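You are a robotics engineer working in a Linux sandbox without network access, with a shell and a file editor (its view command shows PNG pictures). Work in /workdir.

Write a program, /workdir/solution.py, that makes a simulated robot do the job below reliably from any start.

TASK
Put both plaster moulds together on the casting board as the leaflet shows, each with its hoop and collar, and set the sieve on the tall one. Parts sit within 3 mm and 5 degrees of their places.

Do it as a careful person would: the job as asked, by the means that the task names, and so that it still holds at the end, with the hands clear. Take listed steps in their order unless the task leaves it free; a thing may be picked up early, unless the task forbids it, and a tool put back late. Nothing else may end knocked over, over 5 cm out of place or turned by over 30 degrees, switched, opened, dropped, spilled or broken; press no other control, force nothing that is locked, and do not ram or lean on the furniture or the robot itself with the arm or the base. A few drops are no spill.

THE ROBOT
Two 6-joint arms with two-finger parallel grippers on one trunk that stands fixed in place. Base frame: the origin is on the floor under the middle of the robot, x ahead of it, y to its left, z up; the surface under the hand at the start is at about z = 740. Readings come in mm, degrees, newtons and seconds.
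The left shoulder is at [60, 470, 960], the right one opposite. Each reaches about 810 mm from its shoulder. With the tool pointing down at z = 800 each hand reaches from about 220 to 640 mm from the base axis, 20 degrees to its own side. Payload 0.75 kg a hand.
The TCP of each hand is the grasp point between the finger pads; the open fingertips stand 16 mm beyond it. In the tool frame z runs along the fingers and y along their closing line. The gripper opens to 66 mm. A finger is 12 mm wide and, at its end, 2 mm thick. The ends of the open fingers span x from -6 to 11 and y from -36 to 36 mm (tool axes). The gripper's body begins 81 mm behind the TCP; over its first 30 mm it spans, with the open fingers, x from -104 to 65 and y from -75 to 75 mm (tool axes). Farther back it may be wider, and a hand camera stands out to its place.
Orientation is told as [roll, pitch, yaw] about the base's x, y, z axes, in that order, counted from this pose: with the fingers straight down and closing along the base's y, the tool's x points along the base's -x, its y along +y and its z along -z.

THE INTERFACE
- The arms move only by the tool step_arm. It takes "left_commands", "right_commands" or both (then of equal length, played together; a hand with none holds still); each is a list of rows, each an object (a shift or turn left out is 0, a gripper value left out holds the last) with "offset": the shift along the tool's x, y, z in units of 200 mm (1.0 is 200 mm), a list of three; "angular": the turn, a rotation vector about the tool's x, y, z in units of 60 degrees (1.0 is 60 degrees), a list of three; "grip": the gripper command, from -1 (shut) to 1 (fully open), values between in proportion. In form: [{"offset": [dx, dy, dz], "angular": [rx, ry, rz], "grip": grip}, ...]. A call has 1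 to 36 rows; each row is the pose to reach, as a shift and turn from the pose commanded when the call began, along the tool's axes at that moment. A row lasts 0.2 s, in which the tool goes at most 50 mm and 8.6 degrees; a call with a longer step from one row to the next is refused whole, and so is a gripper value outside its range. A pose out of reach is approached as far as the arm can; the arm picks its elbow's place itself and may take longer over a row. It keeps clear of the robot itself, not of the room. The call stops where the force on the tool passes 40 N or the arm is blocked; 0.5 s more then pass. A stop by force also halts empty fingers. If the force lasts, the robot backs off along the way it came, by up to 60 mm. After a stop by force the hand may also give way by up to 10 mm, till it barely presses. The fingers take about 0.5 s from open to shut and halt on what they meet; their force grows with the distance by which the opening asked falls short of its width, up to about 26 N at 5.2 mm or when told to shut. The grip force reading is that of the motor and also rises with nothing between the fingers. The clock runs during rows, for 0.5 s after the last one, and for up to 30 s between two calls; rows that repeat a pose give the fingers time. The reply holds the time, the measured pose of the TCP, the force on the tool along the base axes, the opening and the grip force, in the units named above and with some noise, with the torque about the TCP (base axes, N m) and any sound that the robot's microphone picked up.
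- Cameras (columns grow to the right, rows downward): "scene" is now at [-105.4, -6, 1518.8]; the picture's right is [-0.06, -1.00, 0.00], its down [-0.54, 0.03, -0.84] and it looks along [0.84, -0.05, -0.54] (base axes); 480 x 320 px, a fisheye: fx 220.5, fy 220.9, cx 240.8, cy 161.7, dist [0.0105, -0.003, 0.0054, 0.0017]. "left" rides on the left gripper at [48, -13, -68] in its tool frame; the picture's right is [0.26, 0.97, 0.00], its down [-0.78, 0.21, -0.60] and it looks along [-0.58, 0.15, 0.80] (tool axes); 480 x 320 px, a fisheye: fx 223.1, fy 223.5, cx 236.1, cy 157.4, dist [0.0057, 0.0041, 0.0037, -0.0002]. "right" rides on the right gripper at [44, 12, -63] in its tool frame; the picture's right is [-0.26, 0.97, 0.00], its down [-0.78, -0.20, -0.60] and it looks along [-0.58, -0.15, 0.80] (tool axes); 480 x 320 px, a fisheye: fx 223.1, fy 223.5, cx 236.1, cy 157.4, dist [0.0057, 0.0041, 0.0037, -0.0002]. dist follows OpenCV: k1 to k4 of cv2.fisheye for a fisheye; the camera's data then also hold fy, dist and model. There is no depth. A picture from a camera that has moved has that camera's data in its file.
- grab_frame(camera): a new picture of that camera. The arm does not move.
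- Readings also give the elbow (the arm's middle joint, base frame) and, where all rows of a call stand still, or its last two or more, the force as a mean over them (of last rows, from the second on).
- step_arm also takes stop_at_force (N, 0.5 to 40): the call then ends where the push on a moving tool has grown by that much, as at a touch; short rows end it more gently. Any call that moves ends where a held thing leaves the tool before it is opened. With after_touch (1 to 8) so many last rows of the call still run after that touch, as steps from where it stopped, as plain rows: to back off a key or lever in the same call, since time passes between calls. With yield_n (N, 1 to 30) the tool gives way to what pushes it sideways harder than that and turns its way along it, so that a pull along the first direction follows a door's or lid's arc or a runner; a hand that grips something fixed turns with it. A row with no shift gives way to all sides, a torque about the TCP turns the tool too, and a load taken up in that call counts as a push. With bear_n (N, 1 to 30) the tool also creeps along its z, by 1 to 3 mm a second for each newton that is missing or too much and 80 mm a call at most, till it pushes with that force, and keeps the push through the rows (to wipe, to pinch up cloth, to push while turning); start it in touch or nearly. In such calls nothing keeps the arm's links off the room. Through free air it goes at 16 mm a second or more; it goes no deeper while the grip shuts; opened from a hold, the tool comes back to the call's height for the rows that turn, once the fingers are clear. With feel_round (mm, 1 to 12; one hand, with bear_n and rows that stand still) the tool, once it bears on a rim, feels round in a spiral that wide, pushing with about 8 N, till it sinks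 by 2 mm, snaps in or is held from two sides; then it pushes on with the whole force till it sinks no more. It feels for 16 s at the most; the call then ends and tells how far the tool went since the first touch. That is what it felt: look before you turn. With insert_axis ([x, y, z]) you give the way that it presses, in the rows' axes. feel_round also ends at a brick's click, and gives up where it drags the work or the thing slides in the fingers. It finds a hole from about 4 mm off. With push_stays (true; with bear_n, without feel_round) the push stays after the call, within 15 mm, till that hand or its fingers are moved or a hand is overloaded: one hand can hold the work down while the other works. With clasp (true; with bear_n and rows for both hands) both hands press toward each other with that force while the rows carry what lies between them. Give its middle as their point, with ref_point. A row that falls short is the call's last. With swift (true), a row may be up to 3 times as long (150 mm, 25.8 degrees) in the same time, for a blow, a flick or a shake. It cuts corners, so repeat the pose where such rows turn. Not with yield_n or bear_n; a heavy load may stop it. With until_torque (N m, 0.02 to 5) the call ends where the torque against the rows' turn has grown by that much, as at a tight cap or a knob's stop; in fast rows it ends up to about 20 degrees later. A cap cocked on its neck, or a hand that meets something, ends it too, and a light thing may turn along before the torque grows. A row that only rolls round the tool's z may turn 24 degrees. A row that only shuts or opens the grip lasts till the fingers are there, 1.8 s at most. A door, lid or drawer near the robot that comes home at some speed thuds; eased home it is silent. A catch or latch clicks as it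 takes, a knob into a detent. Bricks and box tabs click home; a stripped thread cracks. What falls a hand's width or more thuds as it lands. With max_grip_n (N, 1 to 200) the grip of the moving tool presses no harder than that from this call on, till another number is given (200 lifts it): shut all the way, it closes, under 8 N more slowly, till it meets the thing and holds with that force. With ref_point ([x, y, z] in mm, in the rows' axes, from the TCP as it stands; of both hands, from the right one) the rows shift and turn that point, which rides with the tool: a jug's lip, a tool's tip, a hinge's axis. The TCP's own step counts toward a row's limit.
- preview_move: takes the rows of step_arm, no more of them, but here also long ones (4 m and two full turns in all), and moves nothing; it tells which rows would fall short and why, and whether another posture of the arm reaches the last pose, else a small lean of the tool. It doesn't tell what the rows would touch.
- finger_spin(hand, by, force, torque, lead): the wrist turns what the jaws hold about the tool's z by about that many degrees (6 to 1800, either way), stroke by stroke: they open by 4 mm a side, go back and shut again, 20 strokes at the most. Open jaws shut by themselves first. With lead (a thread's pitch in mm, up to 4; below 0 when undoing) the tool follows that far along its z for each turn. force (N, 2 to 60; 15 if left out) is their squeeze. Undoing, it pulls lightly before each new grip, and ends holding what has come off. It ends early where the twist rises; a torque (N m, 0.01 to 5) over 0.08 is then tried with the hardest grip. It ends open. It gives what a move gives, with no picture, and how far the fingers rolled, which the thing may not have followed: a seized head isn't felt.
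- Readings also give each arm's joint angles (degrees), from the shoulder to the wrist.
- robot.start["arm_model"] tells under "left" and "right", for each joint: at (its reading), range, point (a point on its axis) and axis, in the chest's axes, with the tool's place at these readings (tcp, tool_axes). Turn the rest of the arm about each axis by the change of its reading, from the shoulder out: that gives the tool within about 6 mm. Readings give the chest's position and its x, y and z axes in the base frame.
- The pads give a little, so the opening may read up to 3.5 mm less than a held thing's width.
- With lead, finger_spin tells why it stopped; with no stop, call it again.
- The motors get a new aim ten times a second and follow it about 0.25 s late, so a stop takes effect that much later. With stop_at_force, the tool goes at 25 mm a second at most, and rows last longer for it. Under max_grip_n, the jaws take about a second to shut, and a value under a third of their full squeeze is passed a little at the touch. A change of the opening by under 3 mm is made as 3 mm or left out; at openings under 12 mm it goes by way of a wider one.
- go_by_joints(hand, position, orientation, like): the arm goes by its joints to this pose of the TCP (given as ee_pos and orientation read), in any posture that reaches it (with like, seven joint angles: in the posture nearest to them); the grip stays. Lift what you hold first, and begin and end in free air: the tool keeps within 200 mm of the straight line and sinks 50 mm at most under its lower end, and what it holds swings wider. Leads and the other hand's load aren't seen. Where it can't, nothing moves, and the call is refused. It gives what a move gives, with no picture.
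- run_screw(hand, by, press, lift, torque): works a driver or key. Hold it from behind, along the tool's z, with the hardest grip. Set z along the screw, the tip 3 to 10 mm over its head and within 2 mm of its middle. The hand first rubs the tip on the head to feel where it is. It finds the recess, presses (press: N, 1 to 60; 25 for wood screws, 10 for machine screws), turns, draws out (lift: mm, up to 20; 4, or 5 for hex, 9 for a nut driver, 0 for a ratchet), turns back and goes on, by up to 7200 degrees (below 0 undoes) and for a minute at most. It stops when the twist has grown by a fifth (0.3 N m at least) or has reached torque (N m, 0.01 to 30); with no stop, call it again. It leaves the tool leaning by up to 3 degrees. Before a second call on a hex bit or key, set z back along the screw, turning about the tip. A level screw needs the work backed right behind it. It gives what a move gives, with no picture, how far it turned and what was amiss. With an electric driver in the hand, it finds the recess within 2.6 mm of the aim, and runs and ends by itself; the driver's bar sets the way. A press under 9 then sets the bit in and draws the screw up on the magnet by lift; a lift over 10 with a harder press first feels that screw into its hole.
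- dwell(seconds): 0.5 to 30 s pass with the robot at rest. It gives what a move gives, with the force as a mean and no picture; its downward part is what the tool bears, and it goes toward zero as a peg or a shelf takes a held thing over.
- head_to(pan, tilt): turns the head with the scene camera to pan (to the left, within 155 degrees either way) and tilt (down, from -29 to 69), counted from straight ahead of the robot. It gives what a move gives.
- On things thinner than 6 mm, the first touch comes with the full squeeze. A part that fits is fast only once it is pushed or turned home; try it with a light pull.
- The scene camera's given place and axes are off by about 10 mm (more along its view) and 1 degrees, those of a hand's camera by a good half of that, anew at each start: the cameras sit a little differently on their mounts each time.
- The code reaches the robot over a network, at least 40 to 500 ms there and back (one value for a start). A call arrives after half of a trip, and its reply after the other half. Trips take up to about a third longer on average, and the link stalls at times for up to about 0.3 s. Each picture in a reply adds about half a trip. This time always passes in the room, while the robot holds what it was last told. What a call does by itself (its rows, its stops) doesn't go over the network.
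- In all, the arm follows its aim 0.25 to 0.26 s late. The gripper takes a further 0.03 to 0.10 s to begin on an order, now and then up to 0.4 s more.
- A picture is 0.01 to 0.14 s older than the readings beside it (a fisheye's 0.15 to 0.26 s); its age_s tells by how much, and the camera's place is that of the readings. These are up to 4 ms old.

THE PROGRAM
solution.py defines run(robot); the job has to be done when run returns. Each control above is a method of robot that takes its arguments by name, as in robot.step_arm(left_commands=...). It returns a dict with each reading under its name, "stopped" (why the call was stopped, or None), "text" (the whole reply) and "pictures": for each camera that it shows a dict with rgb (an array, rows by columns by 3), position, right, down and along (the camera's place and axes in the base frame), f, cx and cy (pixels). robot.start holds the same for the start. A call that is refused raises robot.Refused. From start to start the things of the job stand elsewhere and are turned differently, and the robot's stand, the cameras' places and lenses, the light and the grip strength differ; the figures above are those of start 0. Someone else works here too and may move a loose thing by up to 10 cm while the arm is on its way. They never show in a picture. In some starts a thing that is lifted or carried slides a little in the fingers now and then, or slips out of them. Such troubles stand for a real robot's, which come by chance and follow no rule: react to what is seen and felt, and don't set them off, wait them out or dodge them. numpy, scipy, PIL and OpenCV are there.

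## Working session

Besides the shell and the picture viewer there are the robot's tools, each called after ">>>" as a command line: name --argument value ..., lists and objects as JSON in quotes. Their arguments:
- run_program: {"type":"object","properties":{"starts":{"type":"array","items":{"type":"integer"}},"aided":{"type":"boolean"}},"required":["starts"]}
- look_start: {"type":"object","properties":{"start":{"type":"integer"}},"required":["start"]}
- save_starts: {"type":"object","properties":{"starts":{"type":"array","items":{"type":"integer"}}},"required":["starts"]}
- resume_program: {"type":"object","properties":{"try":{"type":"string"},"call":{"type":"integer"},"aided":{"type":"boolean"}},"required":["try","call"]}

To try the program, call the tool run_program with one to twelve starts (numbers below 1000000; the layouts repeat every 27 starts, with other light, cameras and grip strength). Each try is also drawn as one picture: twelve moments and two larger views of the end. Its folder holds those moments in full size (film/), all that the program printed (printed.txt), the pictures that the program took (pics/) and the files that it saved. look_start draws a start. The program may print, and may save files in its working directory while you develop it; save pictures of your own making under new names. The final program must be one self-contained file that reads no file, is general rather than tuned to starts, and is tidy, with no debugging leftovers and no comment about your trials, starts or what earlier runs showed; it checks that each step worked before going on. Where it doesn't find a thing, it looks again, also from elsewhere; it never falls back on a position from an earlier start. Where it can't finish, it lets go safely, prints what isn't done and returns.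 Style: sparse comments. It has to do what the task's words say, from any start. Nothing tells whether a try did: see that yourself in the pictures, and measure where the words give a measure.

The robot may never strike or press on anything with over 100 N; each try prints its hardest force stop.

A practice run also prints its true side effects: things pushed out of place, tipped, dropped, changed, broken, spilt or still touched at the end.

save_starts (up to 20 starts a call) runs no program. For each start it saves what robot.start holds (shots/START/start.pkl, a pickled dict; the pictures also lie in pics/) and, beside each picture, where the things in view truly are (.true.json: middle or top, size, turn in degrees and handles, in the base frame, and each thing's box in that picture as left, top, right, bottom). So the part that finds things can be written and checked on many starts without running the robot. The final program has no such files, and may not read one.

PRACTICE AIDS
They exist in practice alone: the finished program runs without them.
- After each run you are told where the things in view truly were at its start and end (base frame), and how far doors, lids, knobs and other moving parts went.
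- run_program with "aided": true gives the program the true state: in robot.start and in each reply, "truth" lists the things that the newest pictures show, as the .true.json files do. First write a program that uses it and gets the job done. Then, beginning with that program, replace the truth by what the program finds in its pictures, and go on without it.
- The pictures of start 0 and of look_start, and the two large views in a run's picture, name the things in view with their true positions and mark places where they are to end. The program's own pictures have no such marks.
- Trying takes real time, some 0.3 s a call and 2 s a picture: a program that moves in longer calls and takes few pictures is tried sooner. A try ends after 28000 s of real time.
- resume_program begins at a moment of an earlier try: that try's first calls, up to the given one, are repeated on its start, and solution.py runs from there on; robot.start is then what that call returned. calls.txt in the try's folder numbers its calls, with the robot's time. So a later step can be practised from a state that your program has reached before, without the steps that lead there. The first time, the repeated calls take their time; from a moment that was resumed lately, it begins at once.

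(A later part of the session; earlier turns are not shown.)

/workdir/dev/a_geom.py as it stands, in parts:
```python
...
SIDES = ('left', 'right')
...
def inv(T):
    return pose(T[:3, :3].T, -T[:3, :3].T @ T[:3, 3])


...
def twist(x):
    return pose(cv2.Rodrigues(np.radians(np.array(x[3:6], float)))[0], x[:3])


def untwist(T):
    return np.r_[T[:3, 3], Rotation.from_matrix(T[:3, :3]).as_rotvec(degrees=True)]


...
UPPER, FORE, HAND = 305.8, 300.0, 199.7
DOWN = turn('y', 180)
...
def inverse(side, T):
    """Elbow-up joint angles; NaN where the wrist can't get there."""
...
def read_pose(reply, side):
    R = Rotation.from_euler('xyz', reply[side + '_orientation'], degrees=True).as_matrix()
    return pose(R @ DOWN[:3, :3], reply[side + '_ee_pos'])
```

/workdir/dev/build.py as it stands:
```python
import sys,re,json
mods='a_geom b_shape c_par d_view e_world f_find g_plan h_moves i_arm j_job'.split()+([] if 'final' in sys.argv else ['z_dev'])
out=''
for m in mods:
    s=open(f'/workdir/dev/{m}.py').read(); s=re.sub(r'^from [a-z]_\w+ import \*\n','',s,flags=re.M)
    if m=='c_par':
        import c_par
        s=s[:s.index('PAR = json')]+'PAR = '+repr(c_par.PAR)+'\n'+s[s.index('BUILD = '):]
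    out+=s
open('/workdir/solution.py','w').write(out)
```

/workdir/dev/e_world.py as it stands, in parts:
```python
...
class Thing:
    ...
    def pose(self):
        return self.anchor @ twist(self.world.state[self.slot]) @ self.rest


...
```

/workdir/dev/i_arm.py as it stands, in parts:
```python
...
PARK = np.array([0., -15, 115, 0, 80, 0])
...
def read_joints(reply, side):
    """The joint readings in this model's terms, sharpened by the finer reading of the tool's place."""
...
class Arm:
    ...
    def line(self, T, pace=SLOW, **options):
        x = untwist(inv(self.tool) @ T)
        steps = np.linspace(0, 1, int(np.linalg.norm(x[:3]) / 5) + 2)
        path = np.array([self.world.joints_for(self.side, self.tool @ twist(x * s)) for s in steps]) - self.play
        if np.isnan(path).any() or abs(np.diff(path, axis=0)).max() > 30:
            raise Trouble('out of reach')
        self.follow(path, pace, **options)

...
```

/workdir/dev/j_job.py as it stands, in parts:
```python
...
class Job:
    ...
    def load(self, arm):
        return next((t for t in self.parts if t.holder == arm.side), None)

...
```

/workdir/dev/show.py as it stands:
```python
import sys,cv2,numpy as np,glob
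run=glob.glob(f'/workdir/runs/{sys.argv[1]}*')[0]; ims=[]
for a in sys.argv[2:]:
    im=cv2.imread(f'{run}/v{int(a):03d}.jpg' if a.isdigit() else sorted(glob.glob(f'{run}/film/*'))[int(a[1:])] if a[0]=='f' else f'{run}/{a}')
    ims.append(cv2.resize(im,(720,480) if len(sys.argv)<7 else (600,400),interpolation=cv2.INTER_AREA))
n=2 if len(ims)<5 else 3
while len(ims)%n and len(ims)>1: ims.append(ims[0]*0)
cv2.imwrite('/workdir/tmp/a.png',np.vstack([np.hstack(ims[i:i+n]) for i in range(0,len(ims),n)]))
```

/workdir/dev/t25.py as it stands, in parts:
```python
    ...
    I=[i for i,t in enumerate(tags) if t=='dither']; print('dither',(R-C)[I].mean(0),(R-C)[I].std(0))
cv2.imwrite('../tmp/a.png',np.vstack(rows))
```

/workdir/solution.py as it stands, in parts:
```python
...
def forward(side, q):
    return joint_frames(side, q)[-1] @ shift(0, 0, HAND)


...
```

View /workdir/runs/020_start23/film.png

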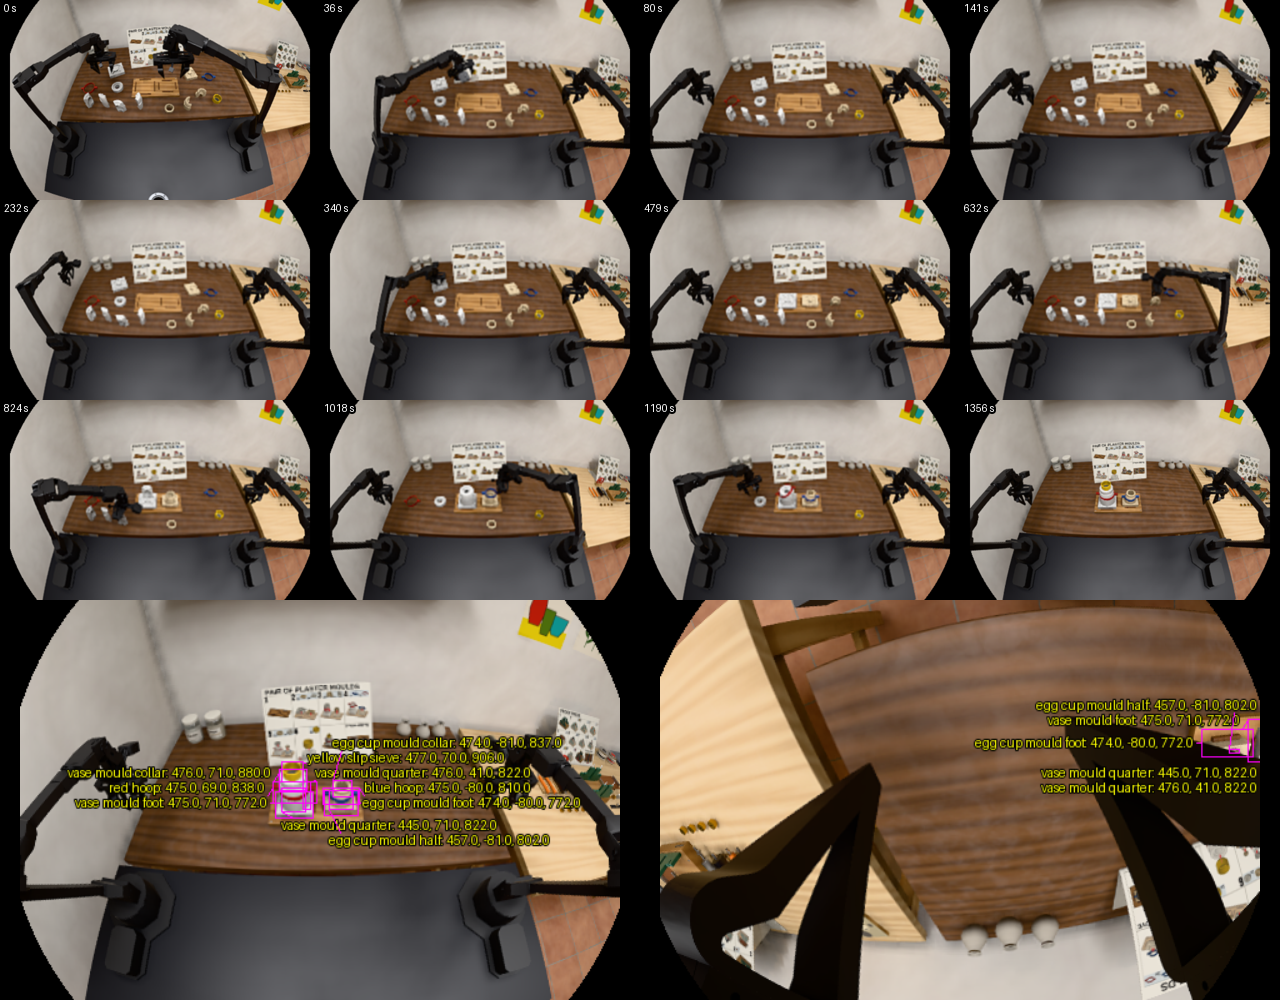

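```bash
cd /workdir/dev; awk '/PICK rhoop/,/PICK ecollar/' ../runs/020_start23/printed.txt | cut -c1-170; grep -E "look(6[5-9]|7[0-4])" ../runs/020_start23/printed.txt | cut -c1-110
```

```text
[471 1042s] PICK rhoop left at [493.7 493.3 748.1] lean 10 w 11.2 cost 1.6 to [476.7  70.7 830. ] real 709
[475 1050s] look56 rh:0.78 play [ 0.04 -0.03 -0.01  0.04  0.01  0.  ]
[480 1059s] look57 rh:0.64 vc:0.62 play [ 0.03  0.   -0.    0.03 -0.02 -0.01]
[482 1062s]   settle [-0.2 -1.5 -0.3 -0.2  0.   0.2] -> [ 0.1  0.1  0.2  0.3 -0.3 -0.2] 2
[484 1065s]   settle [-0.7  0.4 -1.8  0.3  0.1 -0.2] -> [-0.3  0.4 -0.2  0.   0.1 -0.2] 1
[488 1072s] look58  play [0. 0. 0. 0. 0. 0.]
[488 1072s]      moved rhoop [-2.7 -0.5  0.2 -0.3  3.8 -0. ]
[488 1072s]   width 11.1 inhand-nominal [-0.9  0.5  2.4 -0.4 -4.  -0.1]
[493 1084s] look59 bo:0.78 vf:0.76 qu:0.63 qu:0.62 play [ 0.    0.01  0.02 -0.    0.01  0.01]
[493 1084s]      moved rhoop [-1.2 -0.5 -6.  -0.3 -3.4  0.1]
[494 1087s]   settle [-0.1 -0.   0.7 -0.5  0.2 -0.1] -> [-0.1 -0.   0.7 -0.5  0.2 -0.1] 0
[496 1089s] look60 bo:0.78 vf:0.75 qu:0.70 qu:0.63 play [ 0.01 -0.01  0.01  0.01  0.02  0.02]
[496 1089s]      moved rhoop [-1.3 -0.3 -1.5 -0.2  0.7  0.1]
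[498 1092s]   settle [-0.6  1.1  1.6  0.2  0.4 -0.1] -> [ 0.  -0.7  2.3  0.1  0.3  0.1] 2
[504 1103s] look61 bo:0.76 vf:0.74 ha:0.23 qu:0.56 qu:0.69 qu:0.50 rh:0.52 play [-0.   -0.    0.03  0.02  0.04  0.02]
[504 1103s]      moved rhoop [ 1.2  0.   0.4 -0.4 -1.5  0.9]
[504 1103s]   PUT seated [-0.5  1.1  0.4  0.7  0.2  0.3] error [ 0.4 -0.6 -0.5 -0.6 -0.8  0.6] est [477.1  70.9 837.4] truth {'centre': [475.0, 78.0, 864.0], 'yaw': 90.0,
[505 1115s] PICK ecollar right at [303.1 -80.7 751.8] lean 5 w 57.0 cost 1.3 to [475.7 -80.6 826. ] real 768
[527 1162s] look65 ec*:0.42 bo:0.90 vf:0.92 ef:0.81 ha:0.65 ha:0.45 qu:0.74 bh:0.78 play [ 0.01 -0.01 -0.02 -0
[533 1171s] look66 bo:0.90 vf:0.91 ef:0.83 ha:0.64 ha:0.53 qu:0.75 bh:0.68 ec:0.52 play [ 0.07  0.02 -0.01 -0.
[539 1192s] look67 bo:0.65 vc:0.75 play [-0.02  0.01 -0.01 -0.01  0.    0.02]
[544 1201s] look68 bo:0.51 vc:0.59 play [-0.05 -0.02  0.   -0.01  0.02 -0.  ]
[551 1213s] look69 vc*:0.57 play [-0.01 -0.05 -0.04 -0.01 -0.02 -0.  ]
[556 1225s] look70 vc*:0.53 bo:0.82 vf:0.87 ef:0.65 ha:0.73 qu:0.41 qu:0.56 bh:0.77 rh:0.42 ec:0.65 play [ 0.0
[565 1238s] look71 vc*:0.52 bo:0.78 vf:0.87 ef:0.54 ha:0.71 qu:0.64 bh:0.83 rh:0.27 play [-0.03  0.05  0.    0
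[573 1250s] look72 vc*:0.48 bo:0.71 vf:0.85 ef:0.56 qu:0.53 bh:0.83 rh:0.36 play [-0.01  0.05 -0.02  0.01 -0.0
[578 1257s] look73 vc*:0.47 bo:0.73 vf:0.86 ef:0.55 qu:0.35 bh:0.82 rh:0.29 play [ 0.01  0.02 -0.01 -0.03 -0.0
[584 1267s] look74 bo:0.91 vf:0.78 ef:0.81 ha:0.71 qu:0.54 qu:0.41 bh:0.82 rh:0.31 ec:0.68 vc:0.57 play [-0.01
```

```bash
cd /workdir/dev; python3 show.py 020_start23 57 58 60 61 70 74
```

```text
(no output)
```

View /workdir/tmp/a.png

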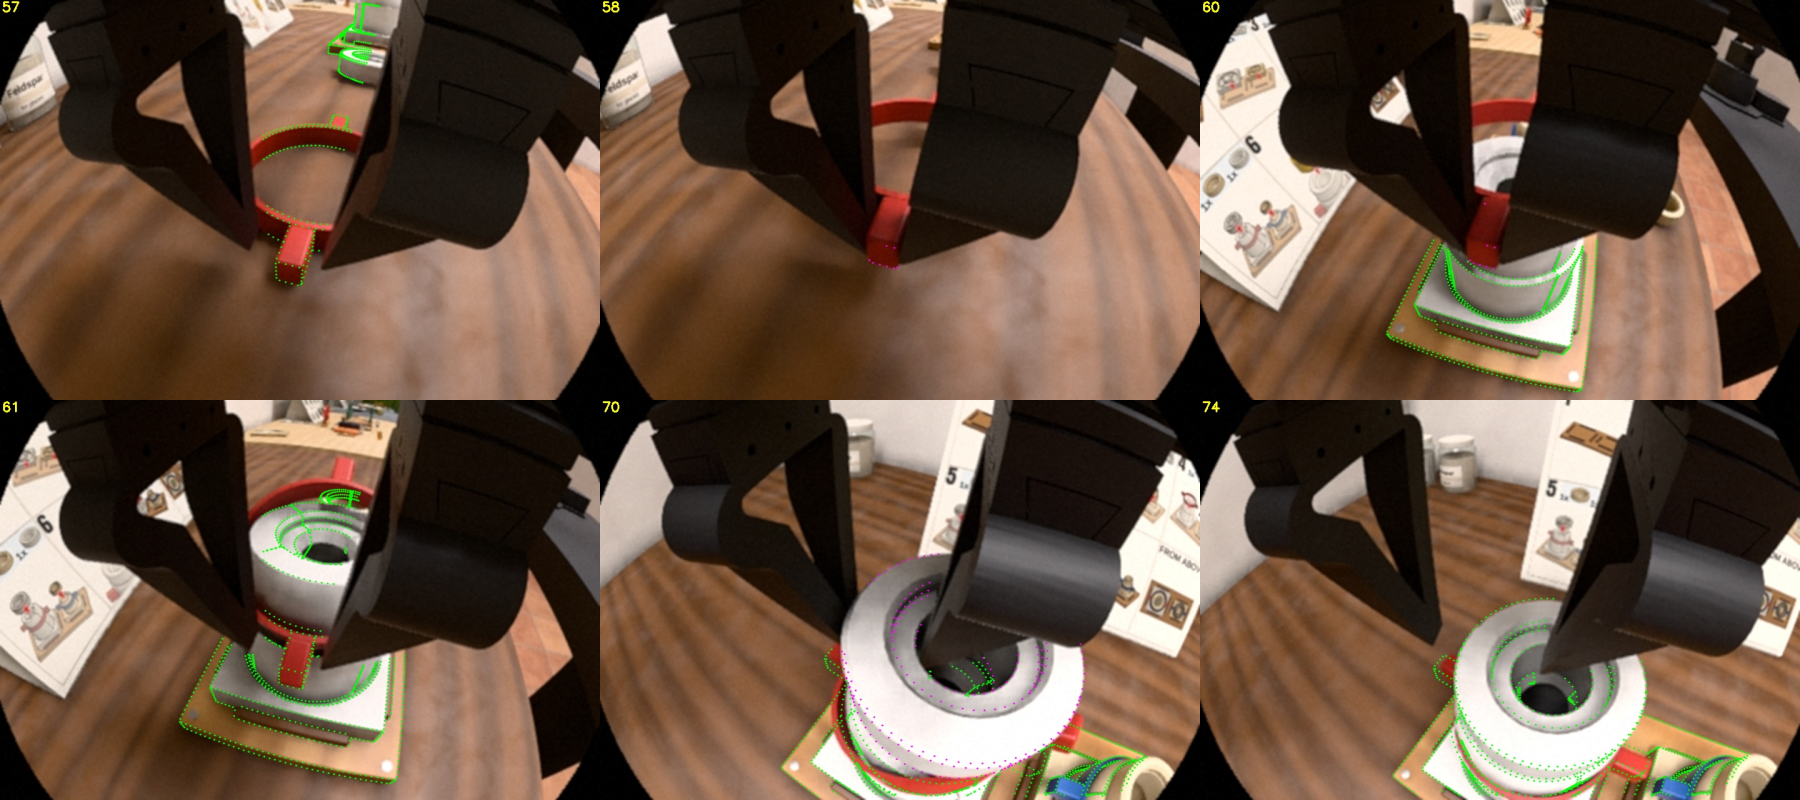

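```bash
cd /workdir/dev; grep -E "PICK|PUT|SEARCH|TEXT|^[a-z]" ../runs/020_start3/printed.txt | cut -c1-200 | sed 's/truth.*centre.://' ; tac ../runs/020_start3/printed.txt | awk '{print} /PICK/{exit}' | tac | head -8 | cut -c1-200; python3 - <<'E'
from z_dev import *
D=pickle.load(open('../runs/020_start3/log.pkl','rb'))
for i,(n,kw,r) in list(enumerate(D['log']))[337:372]:
    if n=='step_arm': print(i+1,len(kw.get('left_commands',[])),r['left_ee_pos'],read_joints(r,'left'),r['left_wrist_force'])
E
python3 show.py 020_start3 48 49 50 51
```

```text
[61 148s] PICK vfoot left at [570.3 209.1 756.3] lean 20 w 43.5 cost 4.2 to [479.1  19.  756. ] real 108
[94 234s]   PUT seated [ 0.9  0.5 -0.1 -0.4 -0.1  0.1] error [-1.1 -0.4 -0.1 -0.1  0.1 -0.1] est [479.9  18.2 772. ]  [475.0, 20.0, 772.0], 'yaw': -90.0, 'tilt': 0, 'foot_top_z': [756.
[95 246s] PICK efoot right at [ 524.9 -289.3  756.4] lean 5 w 27.5 cost 3.2 to [ 478.8 -130.7  756. ] real 167
[138 318s]   PUT seated [-0.2  0.4  0.6  0.1  0.1  0.2] error [ 0.7 -0.6 -0.3  0.4 -0.1 -0.1] est [ 478.2 -131.6  771.8]  [474.0, -131.0, 772.0], 'yaw': -90.0, 'tilt': 0, 'foot_top_z':
[138 318s] PICK half right at [ 308.7 -251.   773.5] lean 5 w 15.2 cost 1.6 to [ 478.2 -131.6  772. ] real 224
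[174 391s]   PUT seated [1.2 0.1 0.3 0.5 0.2 0. ] error [ 0.2 -0.8  0.2  0.2 -0.1  0.5] est [ 496.5 -132.8  805.4]  [492.0, -131.0, 802.0], 'yaw': 90.0, 'tilt': 0, 'foot_top_z': [772.0
[174 391s] PICK half right at [ 302.6 -440.8  773.5] lean 5 w 15.2 cost 1.7 to [ 478.3 -132.   772. ] real 276
[223 478s]   PUT seated [-1.5 -0.3 -2.9 -0.2  0.3 -0.2] error [ 0.8 -0.1  0.8 -0.   0.5 -0.3] est [ 459.5 -131.1  805.9]  [456.0, -129.0, 802.0], 'yaw': -92.0, 'tilt': 0, 'foot_top_z':
[224 487s] PICK quarter left at [365.3 358.1 793.4] lean 25 w 27.5 cost 2.9 to [479.7  18.1 772. ] real 350
[259 552s]   PUT seated [-1.1  0.5 -0.1  1.  -0.3  0.2] error [-0.2  0.5 -0.7  0.3 -0.3 -0.5] est [507.7  17.9 824.7]  [504.0, 19.0, 822.0], 'yaw': 89.0, 'tilt': 0, 'foot_top_z': [772.
[259 552s] PICK quarter left at [310.  252.7 793.3] lean 25 w 27.5 cost 2.7 to [478.6  18.1 772. ] real 399
[296 626s]   PUT seated [-0.3  2.9  1.   0.5  0.4 -0. ] error [ 0.6  1.9 -1.3  1.3 -0.3 -0.5] est [478.5 -11.9 824.1]  [474.0, -10.0, 822.0], 'yaw': 0.0, 'tilt': 0, 'foot_top_z': [772.
[296 626s] PICK quarter left at [385.8  94.8 792.9] lean 15 w 27.8 cost 1.1 to [478.2  18.  772. ] real 458
[330 691s]   PUT seated [ 1.6  3.9 -1.   0.6 -0.1 -0. ] error [ 0.1  0.8 -0.7 -0.  -0.2 -0.3] est [448.9  17.4 824.6]  [444.0, 19.0, 822.0], 'yaw': -90.0, 'tilt': 0, 'foot_top_z': [772
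[330 691s] PICK quarter left at [304.1 -29.  793.1] lean 10 w 27.8 cost 5.0 to [478.5  17.9 772. ] real 505
out of reach
[330 691s] PICK quarter left at [304.1 -29.  793.1] lean 10 w 27.8 cost 5.0 to [478.5  17.9 772. ] real 505
[334 700s] look47 bo:0.80 vf:0.87 ef:0.79 ha:0.80 ha:0.67 qu:0.74 play [-0.    0.03  0.01 -0.02  0.   -0.01]
[339 708s] look48 bo:0.78 vf:0.84 ef:0.88 ha:0.83 ha:0.76 qu:0.79 vc:0.73 play [-0.01  0.04 -0.01 -0.02 -0.01 -0.01]
[345 717s]   settle [ 0.9  0.6  5.  -0.5 -0.1  0.1] -> [ 0.1  1.9  4.   0.3  0.1 -0.1] 6
[349 724s]   settle [-1.8  2.6 -5.3  0.8  0.4  0. ] -> [ 0.1 -0.3 -0.7 -0.2 -0.2  0.1] 3
[353 731s] look49 qu*:0.83 bo:0.76 vf:0.86 ef:0.90 ha:0.82 ha:0.80 vc:0.72 play [-0.02  0.01  0.02 -0.02  0.02  0.  ]
[353 731s]      moved quarter [-0.1 -0.3  0.  -0.4  0.9  1.1]
[353 731s]   width 27.0 inhand-nominal [ 1.1 -0.6  2.6 -0.7  1.1 -1.3]
340 4 [301.9, -25.2, 868.3] [-62.8  70.4  19.3  -3.2 101.  -23.7] [7.8, -13.6, -1.2]
341 4 [302.8, -22.4, 861.0] [-62.6  70.4  20.8  -3.2 100.1 -23.1] [-9.0, 14.9, -0.6]
342 3 [301.4, -24.0, 859.6] [-62.6  70.5  20.8  -3.8  99.8 -23. ] [-2.9, 6.2, 2.1]
343 4 [302.9, -25.0, 869.7] [-62.7  69.8  20.1  -3.4 100.3 -23.3] [4.6, -7.5, -2.8]
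344 4 [301.3, -22.1, 860.9] [-62.8  70.   21.5  -3.   99.8 -23.4] [-9.0, 19.5, -1.8]
345 3 [301.7, -25.9, 860.3] [-62.8  70.6  20.4  -3.3  99.6 -23.4] [-3.9, 9.0, 0.3]
346 9 [299.7, -23.4, 840.5] [-62.9  68.8  27.6  -3.2  93.6 -23. ] [9.9, -21.1, -0.1]
347 5 [298.1, -20.9, 832.6] [-63.   69.6  27.8  -3.1  93.7 -23. ] [3.5, -7.0, 2.4]
348 3 [297.6, -20.1, 832.9] [-63.   69.2  28.4  -3.2  93.5 -23.1] [0.6, -2.8, -4.0]
349 3 [297.8, -20.4, 836.0] [-63.   69.2  27.8  -3.2  94.1 -23. ] [-2.4, 4.7, -5.0]
350 10 [298.9, -22.2, 837.7] [-63.   68.9  28.   -3.1  93.5 -23. ] [10.1, -20.4, 0.7]
351 7 [298.8, -22.3, 853.4] [-63.   68.7  25.4  -3.1  96.5 -23.1] [2.8, -6.1, -5.0]
354 12 [299.5, 9.6, 868.5] [-61.4  58.   43.1  -3.   89.  -21.1] [9.9, -17.1, -1.9]
355 14 [299.5, 13.8, 966.4] [-61.3  56.6  26.9  -2.8 107.5 -22.4] [-9.3, 17.1, -5.6]
356 36 [481.6, 86.7, 966.1] [-44.3  55.9  27.8   5.7  91.1 149.7] [-7.8, 7.2, -2.5]
357 2 [482.4, 87.0, 966.2] [-44.2  56.   27.7   5.8  91.  150.3] [-13.4, 12.5, -5.9]
358 12 [482.4, 87.5, 901.0] [-44.2  55.4  41.3   6.1  77.6 149.1] [-0.4, 1.3, 1.3]
359 10 [481.0, 57.1, 886.8] [-46.6  63.5  28.8   6.4  83.1 147.2] [-17.6, 19.0, -2.4]
362 28 [483.8, 54.2, 880.1] [-46.1  75.5   6.3   4.8  98.  148.4] [1.5, 0.3, 0.7]
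363 4 [482.0, 54.2, 872.4] [-46.2  75.8   7.2   4.8  97.6 148.3] [-3.8, 6.3, 2.4]
364 5 [482.1, 51.9, 889.7] [-46.4  75.    5.5   5.1  98.7 148.4] [-2.2, 2.6, -5.3]
365 5 [480.5, 53.8, 872.1] [-46.3  74.6   9.7   4.9  96.2 148.4] [-9.1, 12.1, 0.3]
366 5 [480.6, 54.0, 880.3] [-46.3  73.2  10.9   4.9  95.8 148.1] [8.8, -8.2, -4.1]
367 3 [482.8, 51.0, 886.3] [-46.4  72.8  10.6   4.9  95.2 147.8] [-4.9, 6.8, -4.0]
368 4 [482.8, 51.2, 883.7] [-46.3  73.7   9.2   4.8  96.  148. ] [-5.6, 9.4, 5.7]
371 8 [482.3, 53.3, 871.6] [-46.2  72.5  14.    4.8  92.9 148. ] [11.3, -10.7, 1.3]
```

View /workdir/tmp/a.png

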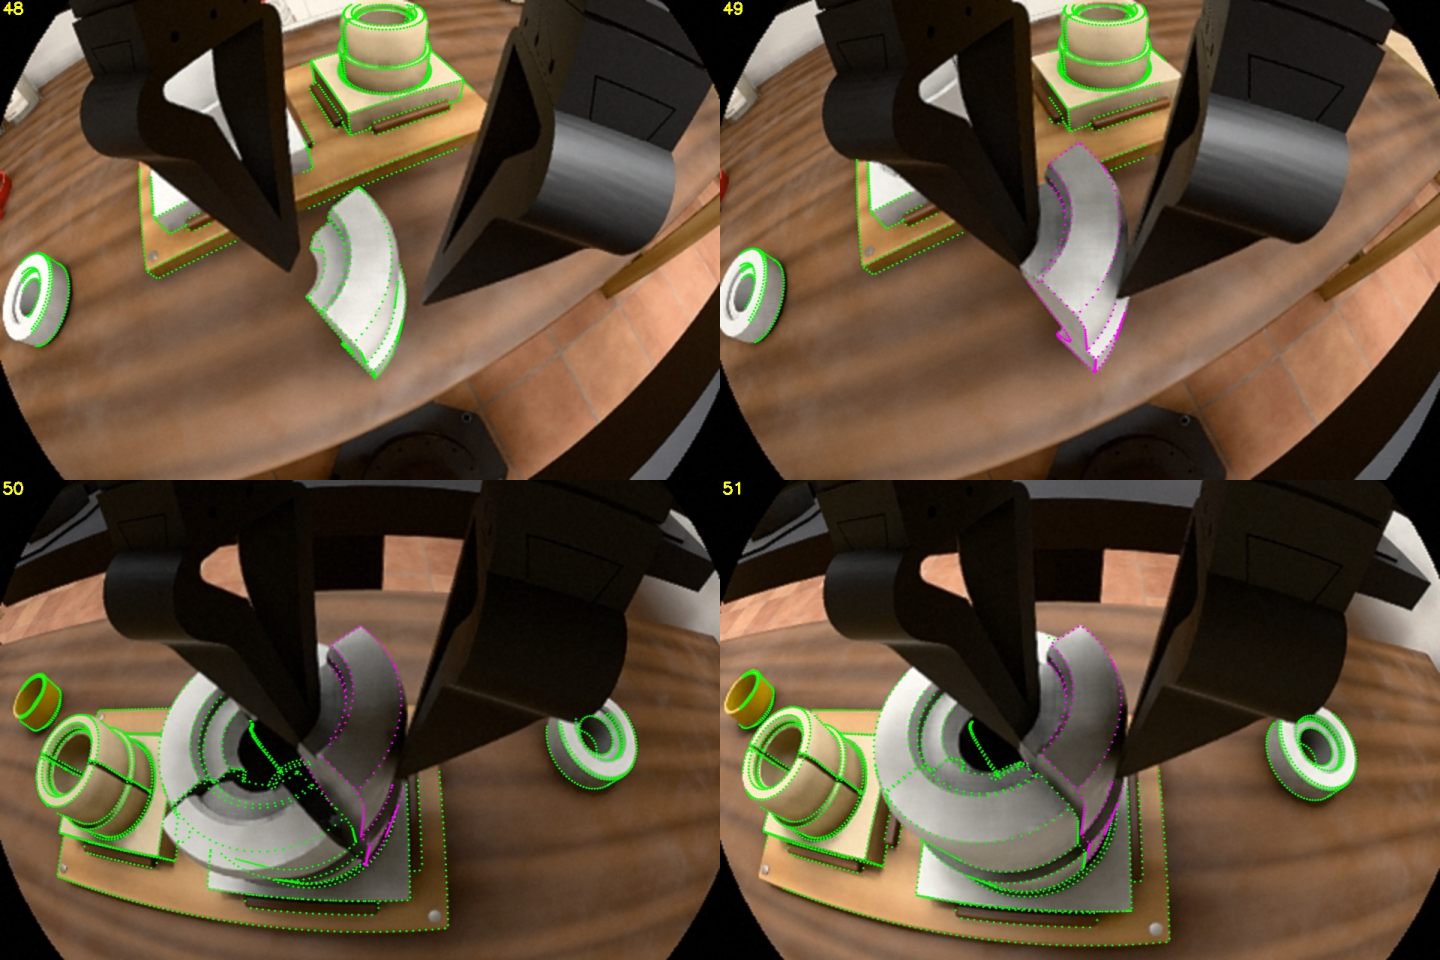

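```bash
cd /workdir/dev; cat > t27.py <<'E'
from z_dev import *
import sys
np.set_printoptions(precision=2)
def track(run,side):
    D=pickle.load(open(f'../runs/{run}/log.pkl','rb')); C=None; out=[]
    for i,(n,kw,r) in enumerate(D['log']):
        if n=='go_by_joints' and kw['hand']==side:
            C=pose(Rotation.from_euler('xyz',kw['orientation'],degrees=True).as_matrix()@DOWN[:3,:3],kw['position'])
        if n=='step_arm' and side+'_commands' in kw:
            rows=kw[side+'_commands']; path=[C@twist(np.r_[np.array(x.get('offset',[0]*3))*200,np.array(x.get('angular',[0]*3))*60]) for x in rows]
            moving=abs(untwist(inv(C)@path[-1])).max()>1e-6
            C=path[-1]
            if r['stopped']: C=read_pose(r,side)
            if moving: out.append((i+1,r['time'],np.array([inverse(side,T) for T in path]),read_joints(r,side),r[side+'_grip_width']))
    return out
if __name__=='__main__':
  for run in sys.argv[1:]:
    for side in SIDES:
        print(run,side)
        for k,(i,t,P,q,w) in enumerate(track(run,side)):
            if abs(q-PARK).max()<9: print('  ',k,i,round(t),q-P[-1],q-PARK)
E
python3 t27.py 020_start3 020_start23
```

```text
020_start3 left
   0 3 7 [-0.18  1.06 -0.01  0.    0.16 -0.06] [-0.01 -0.07  0.11 -0.01 -0.09  0.19]
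   10 34 81 [ 0.16  1.22 -0.2   0.02  0.    0.3 ] [ 0.02  0.04 -0.01 -0.09  0.21  0.02]
   28 95 246 [-0.01  1.17 -0.12 -0.08 -0.06  0.38] [ 0.09 -0.44 -0.12 -0.01  0.02  0.2 ]
020_start3 right
   0 4 11 [ 0.36  1.09 -0.14  0.06  0.27  0.27] [ 0.19 -0.04 -0.02  0.31  0.02  0.02]
   10 61 148 [ 0.06  1.45 -0.02 -0.07 -0.26 -0.04] [ 0.23  0.43  0.    0.02 -0.08  0.21]
   83 224 487 [ 0.14  1.1  -0.19 -0.07  0.26 -0.18] [ 0.01  0.01 -0.13  0.03 -0.02 -0.05]
020_start23 left
   0 3 6 [ 0.05  0.99  0.01 -0.05  0.13  0.14] [ 0.22 -0.14  0.13 -0.3  -0.12  0.39]
   10 34 80 [ 0.01  1.37 -0.15  0.14  0.01  0.29] [-0.13  0.34 -0.15  0.07  0.15  0.08]
   20 90 239 [ 0.07  1.41 -0.11  0.15 -0.1   0.25] [-0.11  0.29 -0.16  0.09  0.11 -0.01]
   36 149 386 [-0.41  0.98  0.17  0.22 -0.48 -0.34] [-0.27 -0.57  0.22  0.19 -0.49 -0.15]
   46 226 547 [ 0.03  1.49 -0.23  0.19  0.04  0.17] [-0.12  0.35 -0.23  0.08  0.13 -0.12]
   107 440 978 [-0.17  1.26 -0.19  0.05  0.27  0.02] [ 0.   -0.06 -0.14 -0.   -0.01  0.  ]
   125 505 1115 [-0.23  1.06  0.03 -0.11 -0.25  0.18] [-0.03 -0.25  0.17 -0.05  0.08 -0.06]
   156 586 1278 [-0.32  1.23 -0.05  0.16  0.08 -0.43] [-0.12  0.07  0.06 -0.01 -0.14 -0.41]
020_start23 right
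   0 4 11 [-0.06  1.28 -0.19  0.1   0.29 -0.13] [-0.23  0.15 -0.07  0.2   0.04 -0.38]
   10 61 146 [-0.49  1.23 -0.15  0.23 -0.04 -0.58] [-0.38 -0.03 -0.05  0.14  0.12 -0.35]
   20 117 304 [ 0.17  1.28 -0.09 -0.03 -0.17  0.06] [ 0.36  0.11 -0.09  0.04 -0.06  0.43]
   46 197 479 [ 0.2   1.36 -0.16  0.08 -0.   -0.17] [ 0.01 -0.15  0.07  0.01  0.34  0.01]
   56 253 613 [-0.21  1.29 -0.11 -0.04 -0.13 -0.44] [-0.06 -0.02 -0.04  0.03  0.11 -0.18]
   89 318 742 [-0.18  1.52 -0.17  0.1  -0.3  -0.63] [-0.28  0.16 -0.08  0.01 -0.11 -0.19]
   104 471 1042 [-0.06  1.29 -0.01  0.07 -0.52 -0.04] [-0.14 -0.16  0.05 -0.12 -0.21 -0.01]
   121 535 1184 [ 0.05  1.22 -0.03  0.09 -0.26 -0.29] [-0.03 -0.24  0.06 -0.09  0.13 -0.26]
   143 624 1356 [-0.04  1.29  0.12  0.   -0.45 -0.41] [-0.12 -0.1   0.23  0.01  0.05 -0.16]
```

```bash
cd /workdir/dev; cat > t28.py <<'E'
from t27 import *
import matplotlib; matplotlib.use('Agg'); import matplotlib.pyplot as plt
fig,ax=plt.subplots(4,4,figsize=(18,12)); c=0
for run in sys.argv[1:]:
    for side in SIDES:
        T=track(run,side); R=[]
        for (i0,t0,P0,q0,w0),(i,t,P,q,w) in zip(T,T[1:]):
            d=P[-1]-(P[-5] if len(P)>5 else P0[-1]); reach=UPPER*np.sin(np.radians(q[1]))+FORE*np.sin(np.radians(q[1]+q[2]))
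            R.append(np.r_[reach,q[2],q-P[-1],d,q-q0])
        R=np.array(R)
        for row,j in enumerate((0,1,2,4)):
            a=ax[row,c]; up=(R[:,8+j]>.1)&(abs(R[:,14+j])>.25); dn=(R[:,8+j]<-.1)&(abs(R[:,14+j])>.25); x=R[:,0]
            a.plot(x[up],R[up,2+j],'r.'); a.plot(x[dn],R[dn,2+j],'b.'); o=~up&~dn; a.plot(x[o],R[o,2+j],'.',color='.7',ms=3); a.set_title(f'{run} {side} J{j+1}'); a.grid()
            X=np.array([200,600])
            if j==1: a.plot(X,.0016*X-.5,'r'); a.plot(X,.0052*X,'b')
        c+=1
plt.tight_layout(); plt.savefig('../tmp/a.png',dpi=80)
E
python3 t28.py 020_start3 020_start23
```

```text
Traceback (most recent call last):
  File "/workdir/dev/t28.py", line 2, in <module>
    import matplotlib; matplotlib.use('Agg'); import matplotlib.pyplot as plt
    ^^^^^^^^^^^^^^^^^
ModuleNotFoundError: No module named 'matplotlib'
```

View /workdir/tmp/a.png

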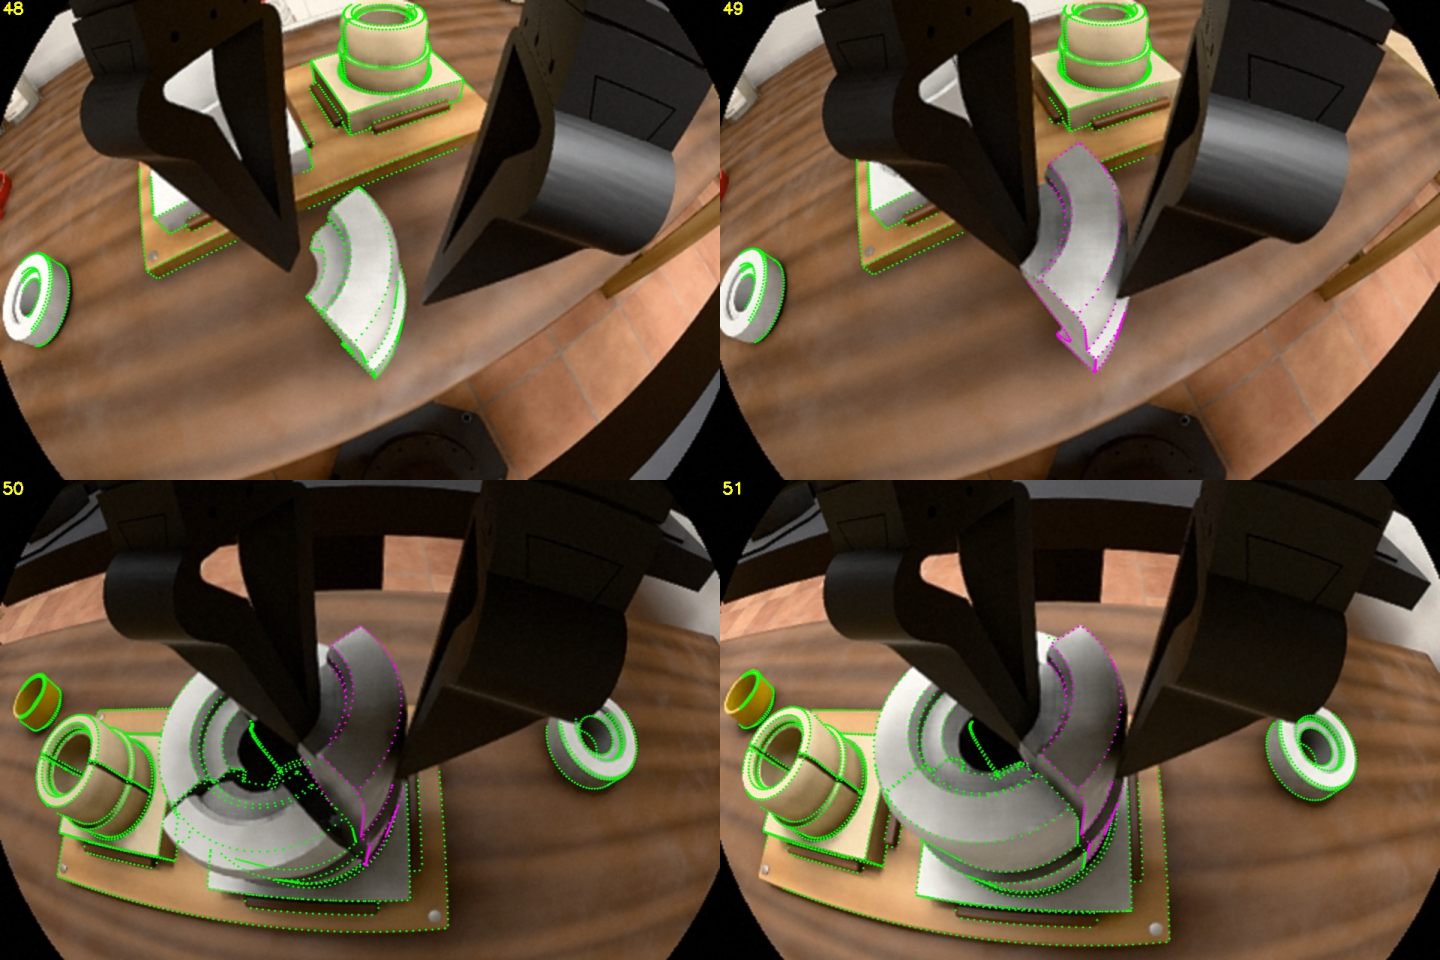

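```bash
cd /workdir/dev; cat > plot.py <<'E'
import cv2,numpy as np
def panel(series,xr,yr,title,size=(330,230),ystep=.5):
    im=np.full((size[1],size[0],3),255,np.uint8)
    f=lambda x,y:(int((x-xr[0])/(xr[1]-xr[0])*size[0]),int((yr[1]-y)/(yr[1]-yr[0])*size[1]))
    for y in np.arange(np.ceil(yr[0]/ystep)*ystep,yr[1],ystep):
        cv2.line(im,f(xr[0],y),f(xr[1],y),(215,)*3); cv2.putText(im,f'{y:.1f}',f(xr[0],y),0,.33,(0,0,0))
    for X,Y,c,kind in series:
        pts=[f(x,y) for x,y in zip(X,Y)]
        if kind=='l': cv2.polylines(im,[np.int32(pts)],False,c)
        else:
            for p in pts: cv2.circle(im,p,kind,c,-1)
    cv2.putText(im,title,(40,12),0,.4,(0,0,0)); cv2.rectangle(im,(0,0),(size[0]-1,size[1]-1),(0,0,0)); return im
E
cat > t28.py <<'E'
from t27 import *
from plot import panel
cols=[]
for run in sys.argv[1:]:
    for side in SIDES:
        T=track(run,side); R=[]
        for (i0,t0,P0,q0,w0),(i,t,P,q,w) in zip(T,T[1:]):
            d=P[-1]-(P[-5] if len(P)>5 else P0[-1]); reach=UPPER*np.sin(np.radians(q[1]))+FORE*np.sin(np.radians(q[1]+q[2]))
            R.append(np.r_[reach,q[2],q-P[-1],d,q-q0])
        R=np.array(R); col=[]
        for j,yr in ((0,(-1,1)),(1,(-.7,4)),(2,(-1.2,1.7)),(4,(-1,1))):
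            up=(R[:,8+j]>.1)&(R[:,14+j]>.25); dn=(R[:,8+j]<-.1)&(R[:,14+j]<-.25); x=R[:,0]; o=~up&~dn; X=np.array([200,600])
            S=[(x[o],R[o,2+j],(170,)*3,1),(x[up],R[up,2+j],(0,0,255),2),(x[dn],R[dn,2+j],(255,0,0),2)]
            if j==1: S+=[(X,.0016*X-.5,(0,0,255),'l'),(X,.0052*X,(255,0,0),'l')]
            col.append(panel(S,(170,620),yr,f'{run} {side} J{j+1}'))
        cols.append(np.vstack(col))
cv2.imwrite('../tmp/a.png',np.hstack(cols))
E
python3 t28.py 020_start3 020_start23
```

```text
(no output)
```

View /workdir/tmp/a.png

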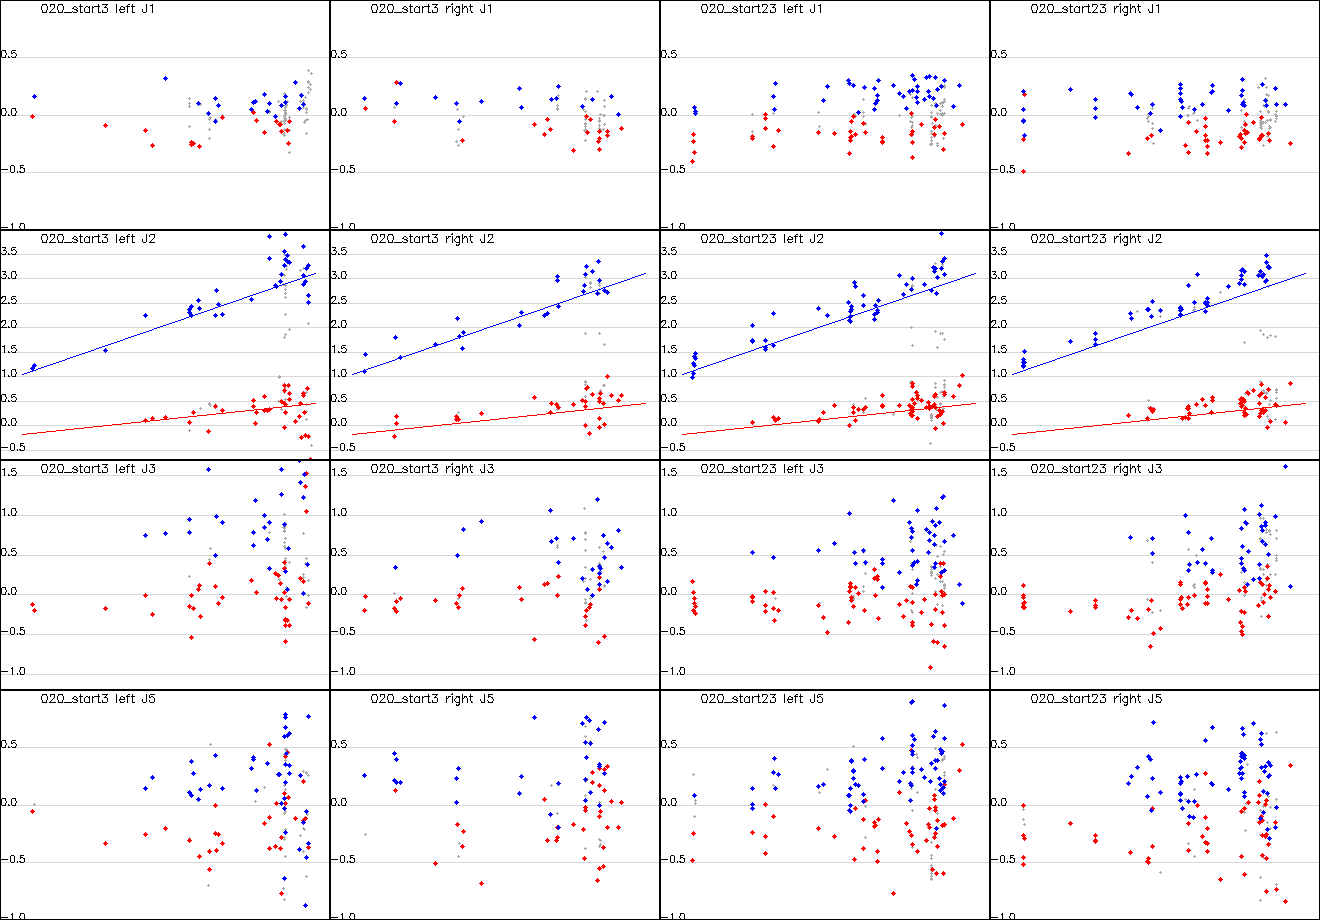

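```bash
cd /workdir/dev; cat > ex9.py <<'E'
def run(robot):
    side='left'; r=robot.dwell(seconds=.5); B=read_joints(r,side)+[0,-6,3,0,0,0]; A=B+[-2,-3,-3,-2,-2,-2]
    np.set_printoptions(suppress=True,precision=2,linewidth=200)
    def go(q):
        T=forward(side,q); a=Rotation.from_matrix((T@DOWN)[:3,:3]).as_euler('xyz',degrees=True)
        return robot.go_by_joints(hand=side,position=T[:3,3].tolist(),orientation=a.tolist())
    def st(a,b):
        X=[untwist(inv(forward(side,a))@forward(side,q)) for q in np.linspace(a,b,9)[1:]]
        return robot.step_arm(left_commands=[dict(offset=(x[:3]/200).tolist(),angular=(x[3:]/60).tolist()) for x in X])
    R=[]
    for k in range(10):
        t=go(A)['time']; r=go(B); R.append(read_joints(r,side)-B)
    print('B',B,'time',r['time']-t); print('go mean',np.mean(R,0),'sd',np.std(R,0)); R=[]
    for k in range(10):
        st(B,A); r=st(A,B); R.append(read_joints(r,side)-B)
    print('st mean',np.mean(R,0),'sd',np.std(R,0))
    go(A); r=go(B); q=B.copy()
    for k in range(8):
        q=q+[0,0,0,0,.15,0]; t=r['time']; r=go(q); print('tiny',read_joints(r,side)-B,round(r['time']-t,2))
    print(r['text'][-400:])
E
python3 build.py final; cat ex9.py >> ../solution.py
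```

```text
(no output)
```

>>> resume_program --try "020_start3" --call 339

```text
start 3: the program ran to its end; ended at 785 s after 51 calls; force stops 0; side effects: none; picture: runs/021_start3/film.png
truly, at the start (base frame, mm): vase mould foot middle [566.0, 210.0, 756.0], turned -97.0 degrees; vase mould quarter middle [305.0, 254.0, 790.0], turned 161.0 degrees; vase mould quarter middle [360.0, 359.0, 790.0], turned -105.0 degrees; vase mould quarter middle [300.0, -28.0, 790.0], turned -26.0 degrees; vase mould quarter middle [381.0, 96.0, 790.0], turned -92.0 degrees; red hoop middle [656.0, 412.0, 748.0], turned 43.0 degrees; vase mould collar middle [426.0, 242.0, 755.0], turned 170.0 degrees; yellow slip sieve middle [384.0, -322.0, 757.0], turned -141.0 degrees; egg cup mould foot middle [522.0, -288.0, 756.0], turned -147.0 degrees; egg cup mould half middle [305.0, -251.0, 770.0], turned -90.0 degrees; egg cup mould half middle [300.0, -440.0, 770.0], turned 148.0 degrees; blue hoop middle [526.0, -478.0, 748.0], turned 3.0 degrees; egg cup mould collar middle [649.0, -457.0, 752.0], turned -172.0 degrees
truly, at the end (base frame, mm): vase mould foot middle [474.0, 19.0, 772.0], turned -90.0 degrees; vase mould quarter middle [475.0, -12.0, 822.0], turned 1.0 degrees; vase mould quarter middle [505.0, 19.0, 822.0], turned 90.0 degrees; vase mould quarter middle [300.0, -28.0, 790.0], turned -26.0 degrees; vase mould quarter middle [444.0, 19.0, 822.0], turned -90.0 degrees; red hoop middle [656.0, 412.0, 748.0], turned 43.0 degrees; vase mould collar middle [426.0, 242.0, 755.0], turned 170.0 degrees; yellow slip sieve middle [384.0, -322.0, 757.0], turned -141.0 degrees; egg cup mould foot middle [475.0, -130.0, 772.0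], turned -91.0 degrees; egg cup mould half middle [495.0, -131.0, 802.0], turned 87.0 degrees; egg cup mould half middle [456.0, -129.0, 802.0], turned -92.0 degrees; blue hoop middle [526.0, -478.0, 748.0], turned 3.0 degrees; egg cup mould collar middle [649.0, -457.0, 752.0], turned -172.0 degrees
B [-62.92  65.37  22.22  -3.1  100.86 -23.41] time 1.0
go mean [-0.12  0.47 -0.33 -0.16 -0.14 -0.05] sd [0.04 0.23 0.39 0.1  0.29 0.1 ]
st mean [-0.12  0.64 -0.42 -0.09  0.17 -0.25] sd [0.09 0.39 0.89 0.08 0.45 0.1 ]
tiny [-0.05  0.61  0.16  0.1   0.05  0.1 ] 0.8
tiny [-0.06  0.63  0.18  0.1   0.05  0.1 ] 1.0
tiny [-0.06  0.65  0.21  0.12  0.1   0.1 ] 0.9
tiny [-0.06  0.67  0.22  0.1   0.14  0.1 ] 0.9
tiny [-0.05  0.68  0.25  0.11  0.15  0.11] 0.9
tiny [-0.06  0.72  0.33  0.03  0.62  0.11] 0.9
tiny [-0.04  0.71  0.35  0.01  0.66  0.11] 0.9
tiny [-0.02  0.7   0.56  0.02  0.75  0.08] 0.9
74.5, -470.7, 1005.4]
right_orientation: [0.0, -0.5, -0.3]
right_wrist_force: [0.4, -0.1, -0.3]
right_moment: [0.02, 0.03, 0.02]
right_grip_width: 31.3
right_finger_force: 0.1
right_joint angles: [-0.2, -27.0, 0.0, 126.5, 0.0, 80.1, 0.1]
right_elbow: [-22.9, -470.1, 1254.1]
chest position: [0.2, 0.1, 959.9]
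chest axes: [[1.0, 0.0, 0.0], [0.0, 1.0, 0.0], [0.0, 0.0, 1.0]]
head pan, tilt: [0.0, 50.0]
```

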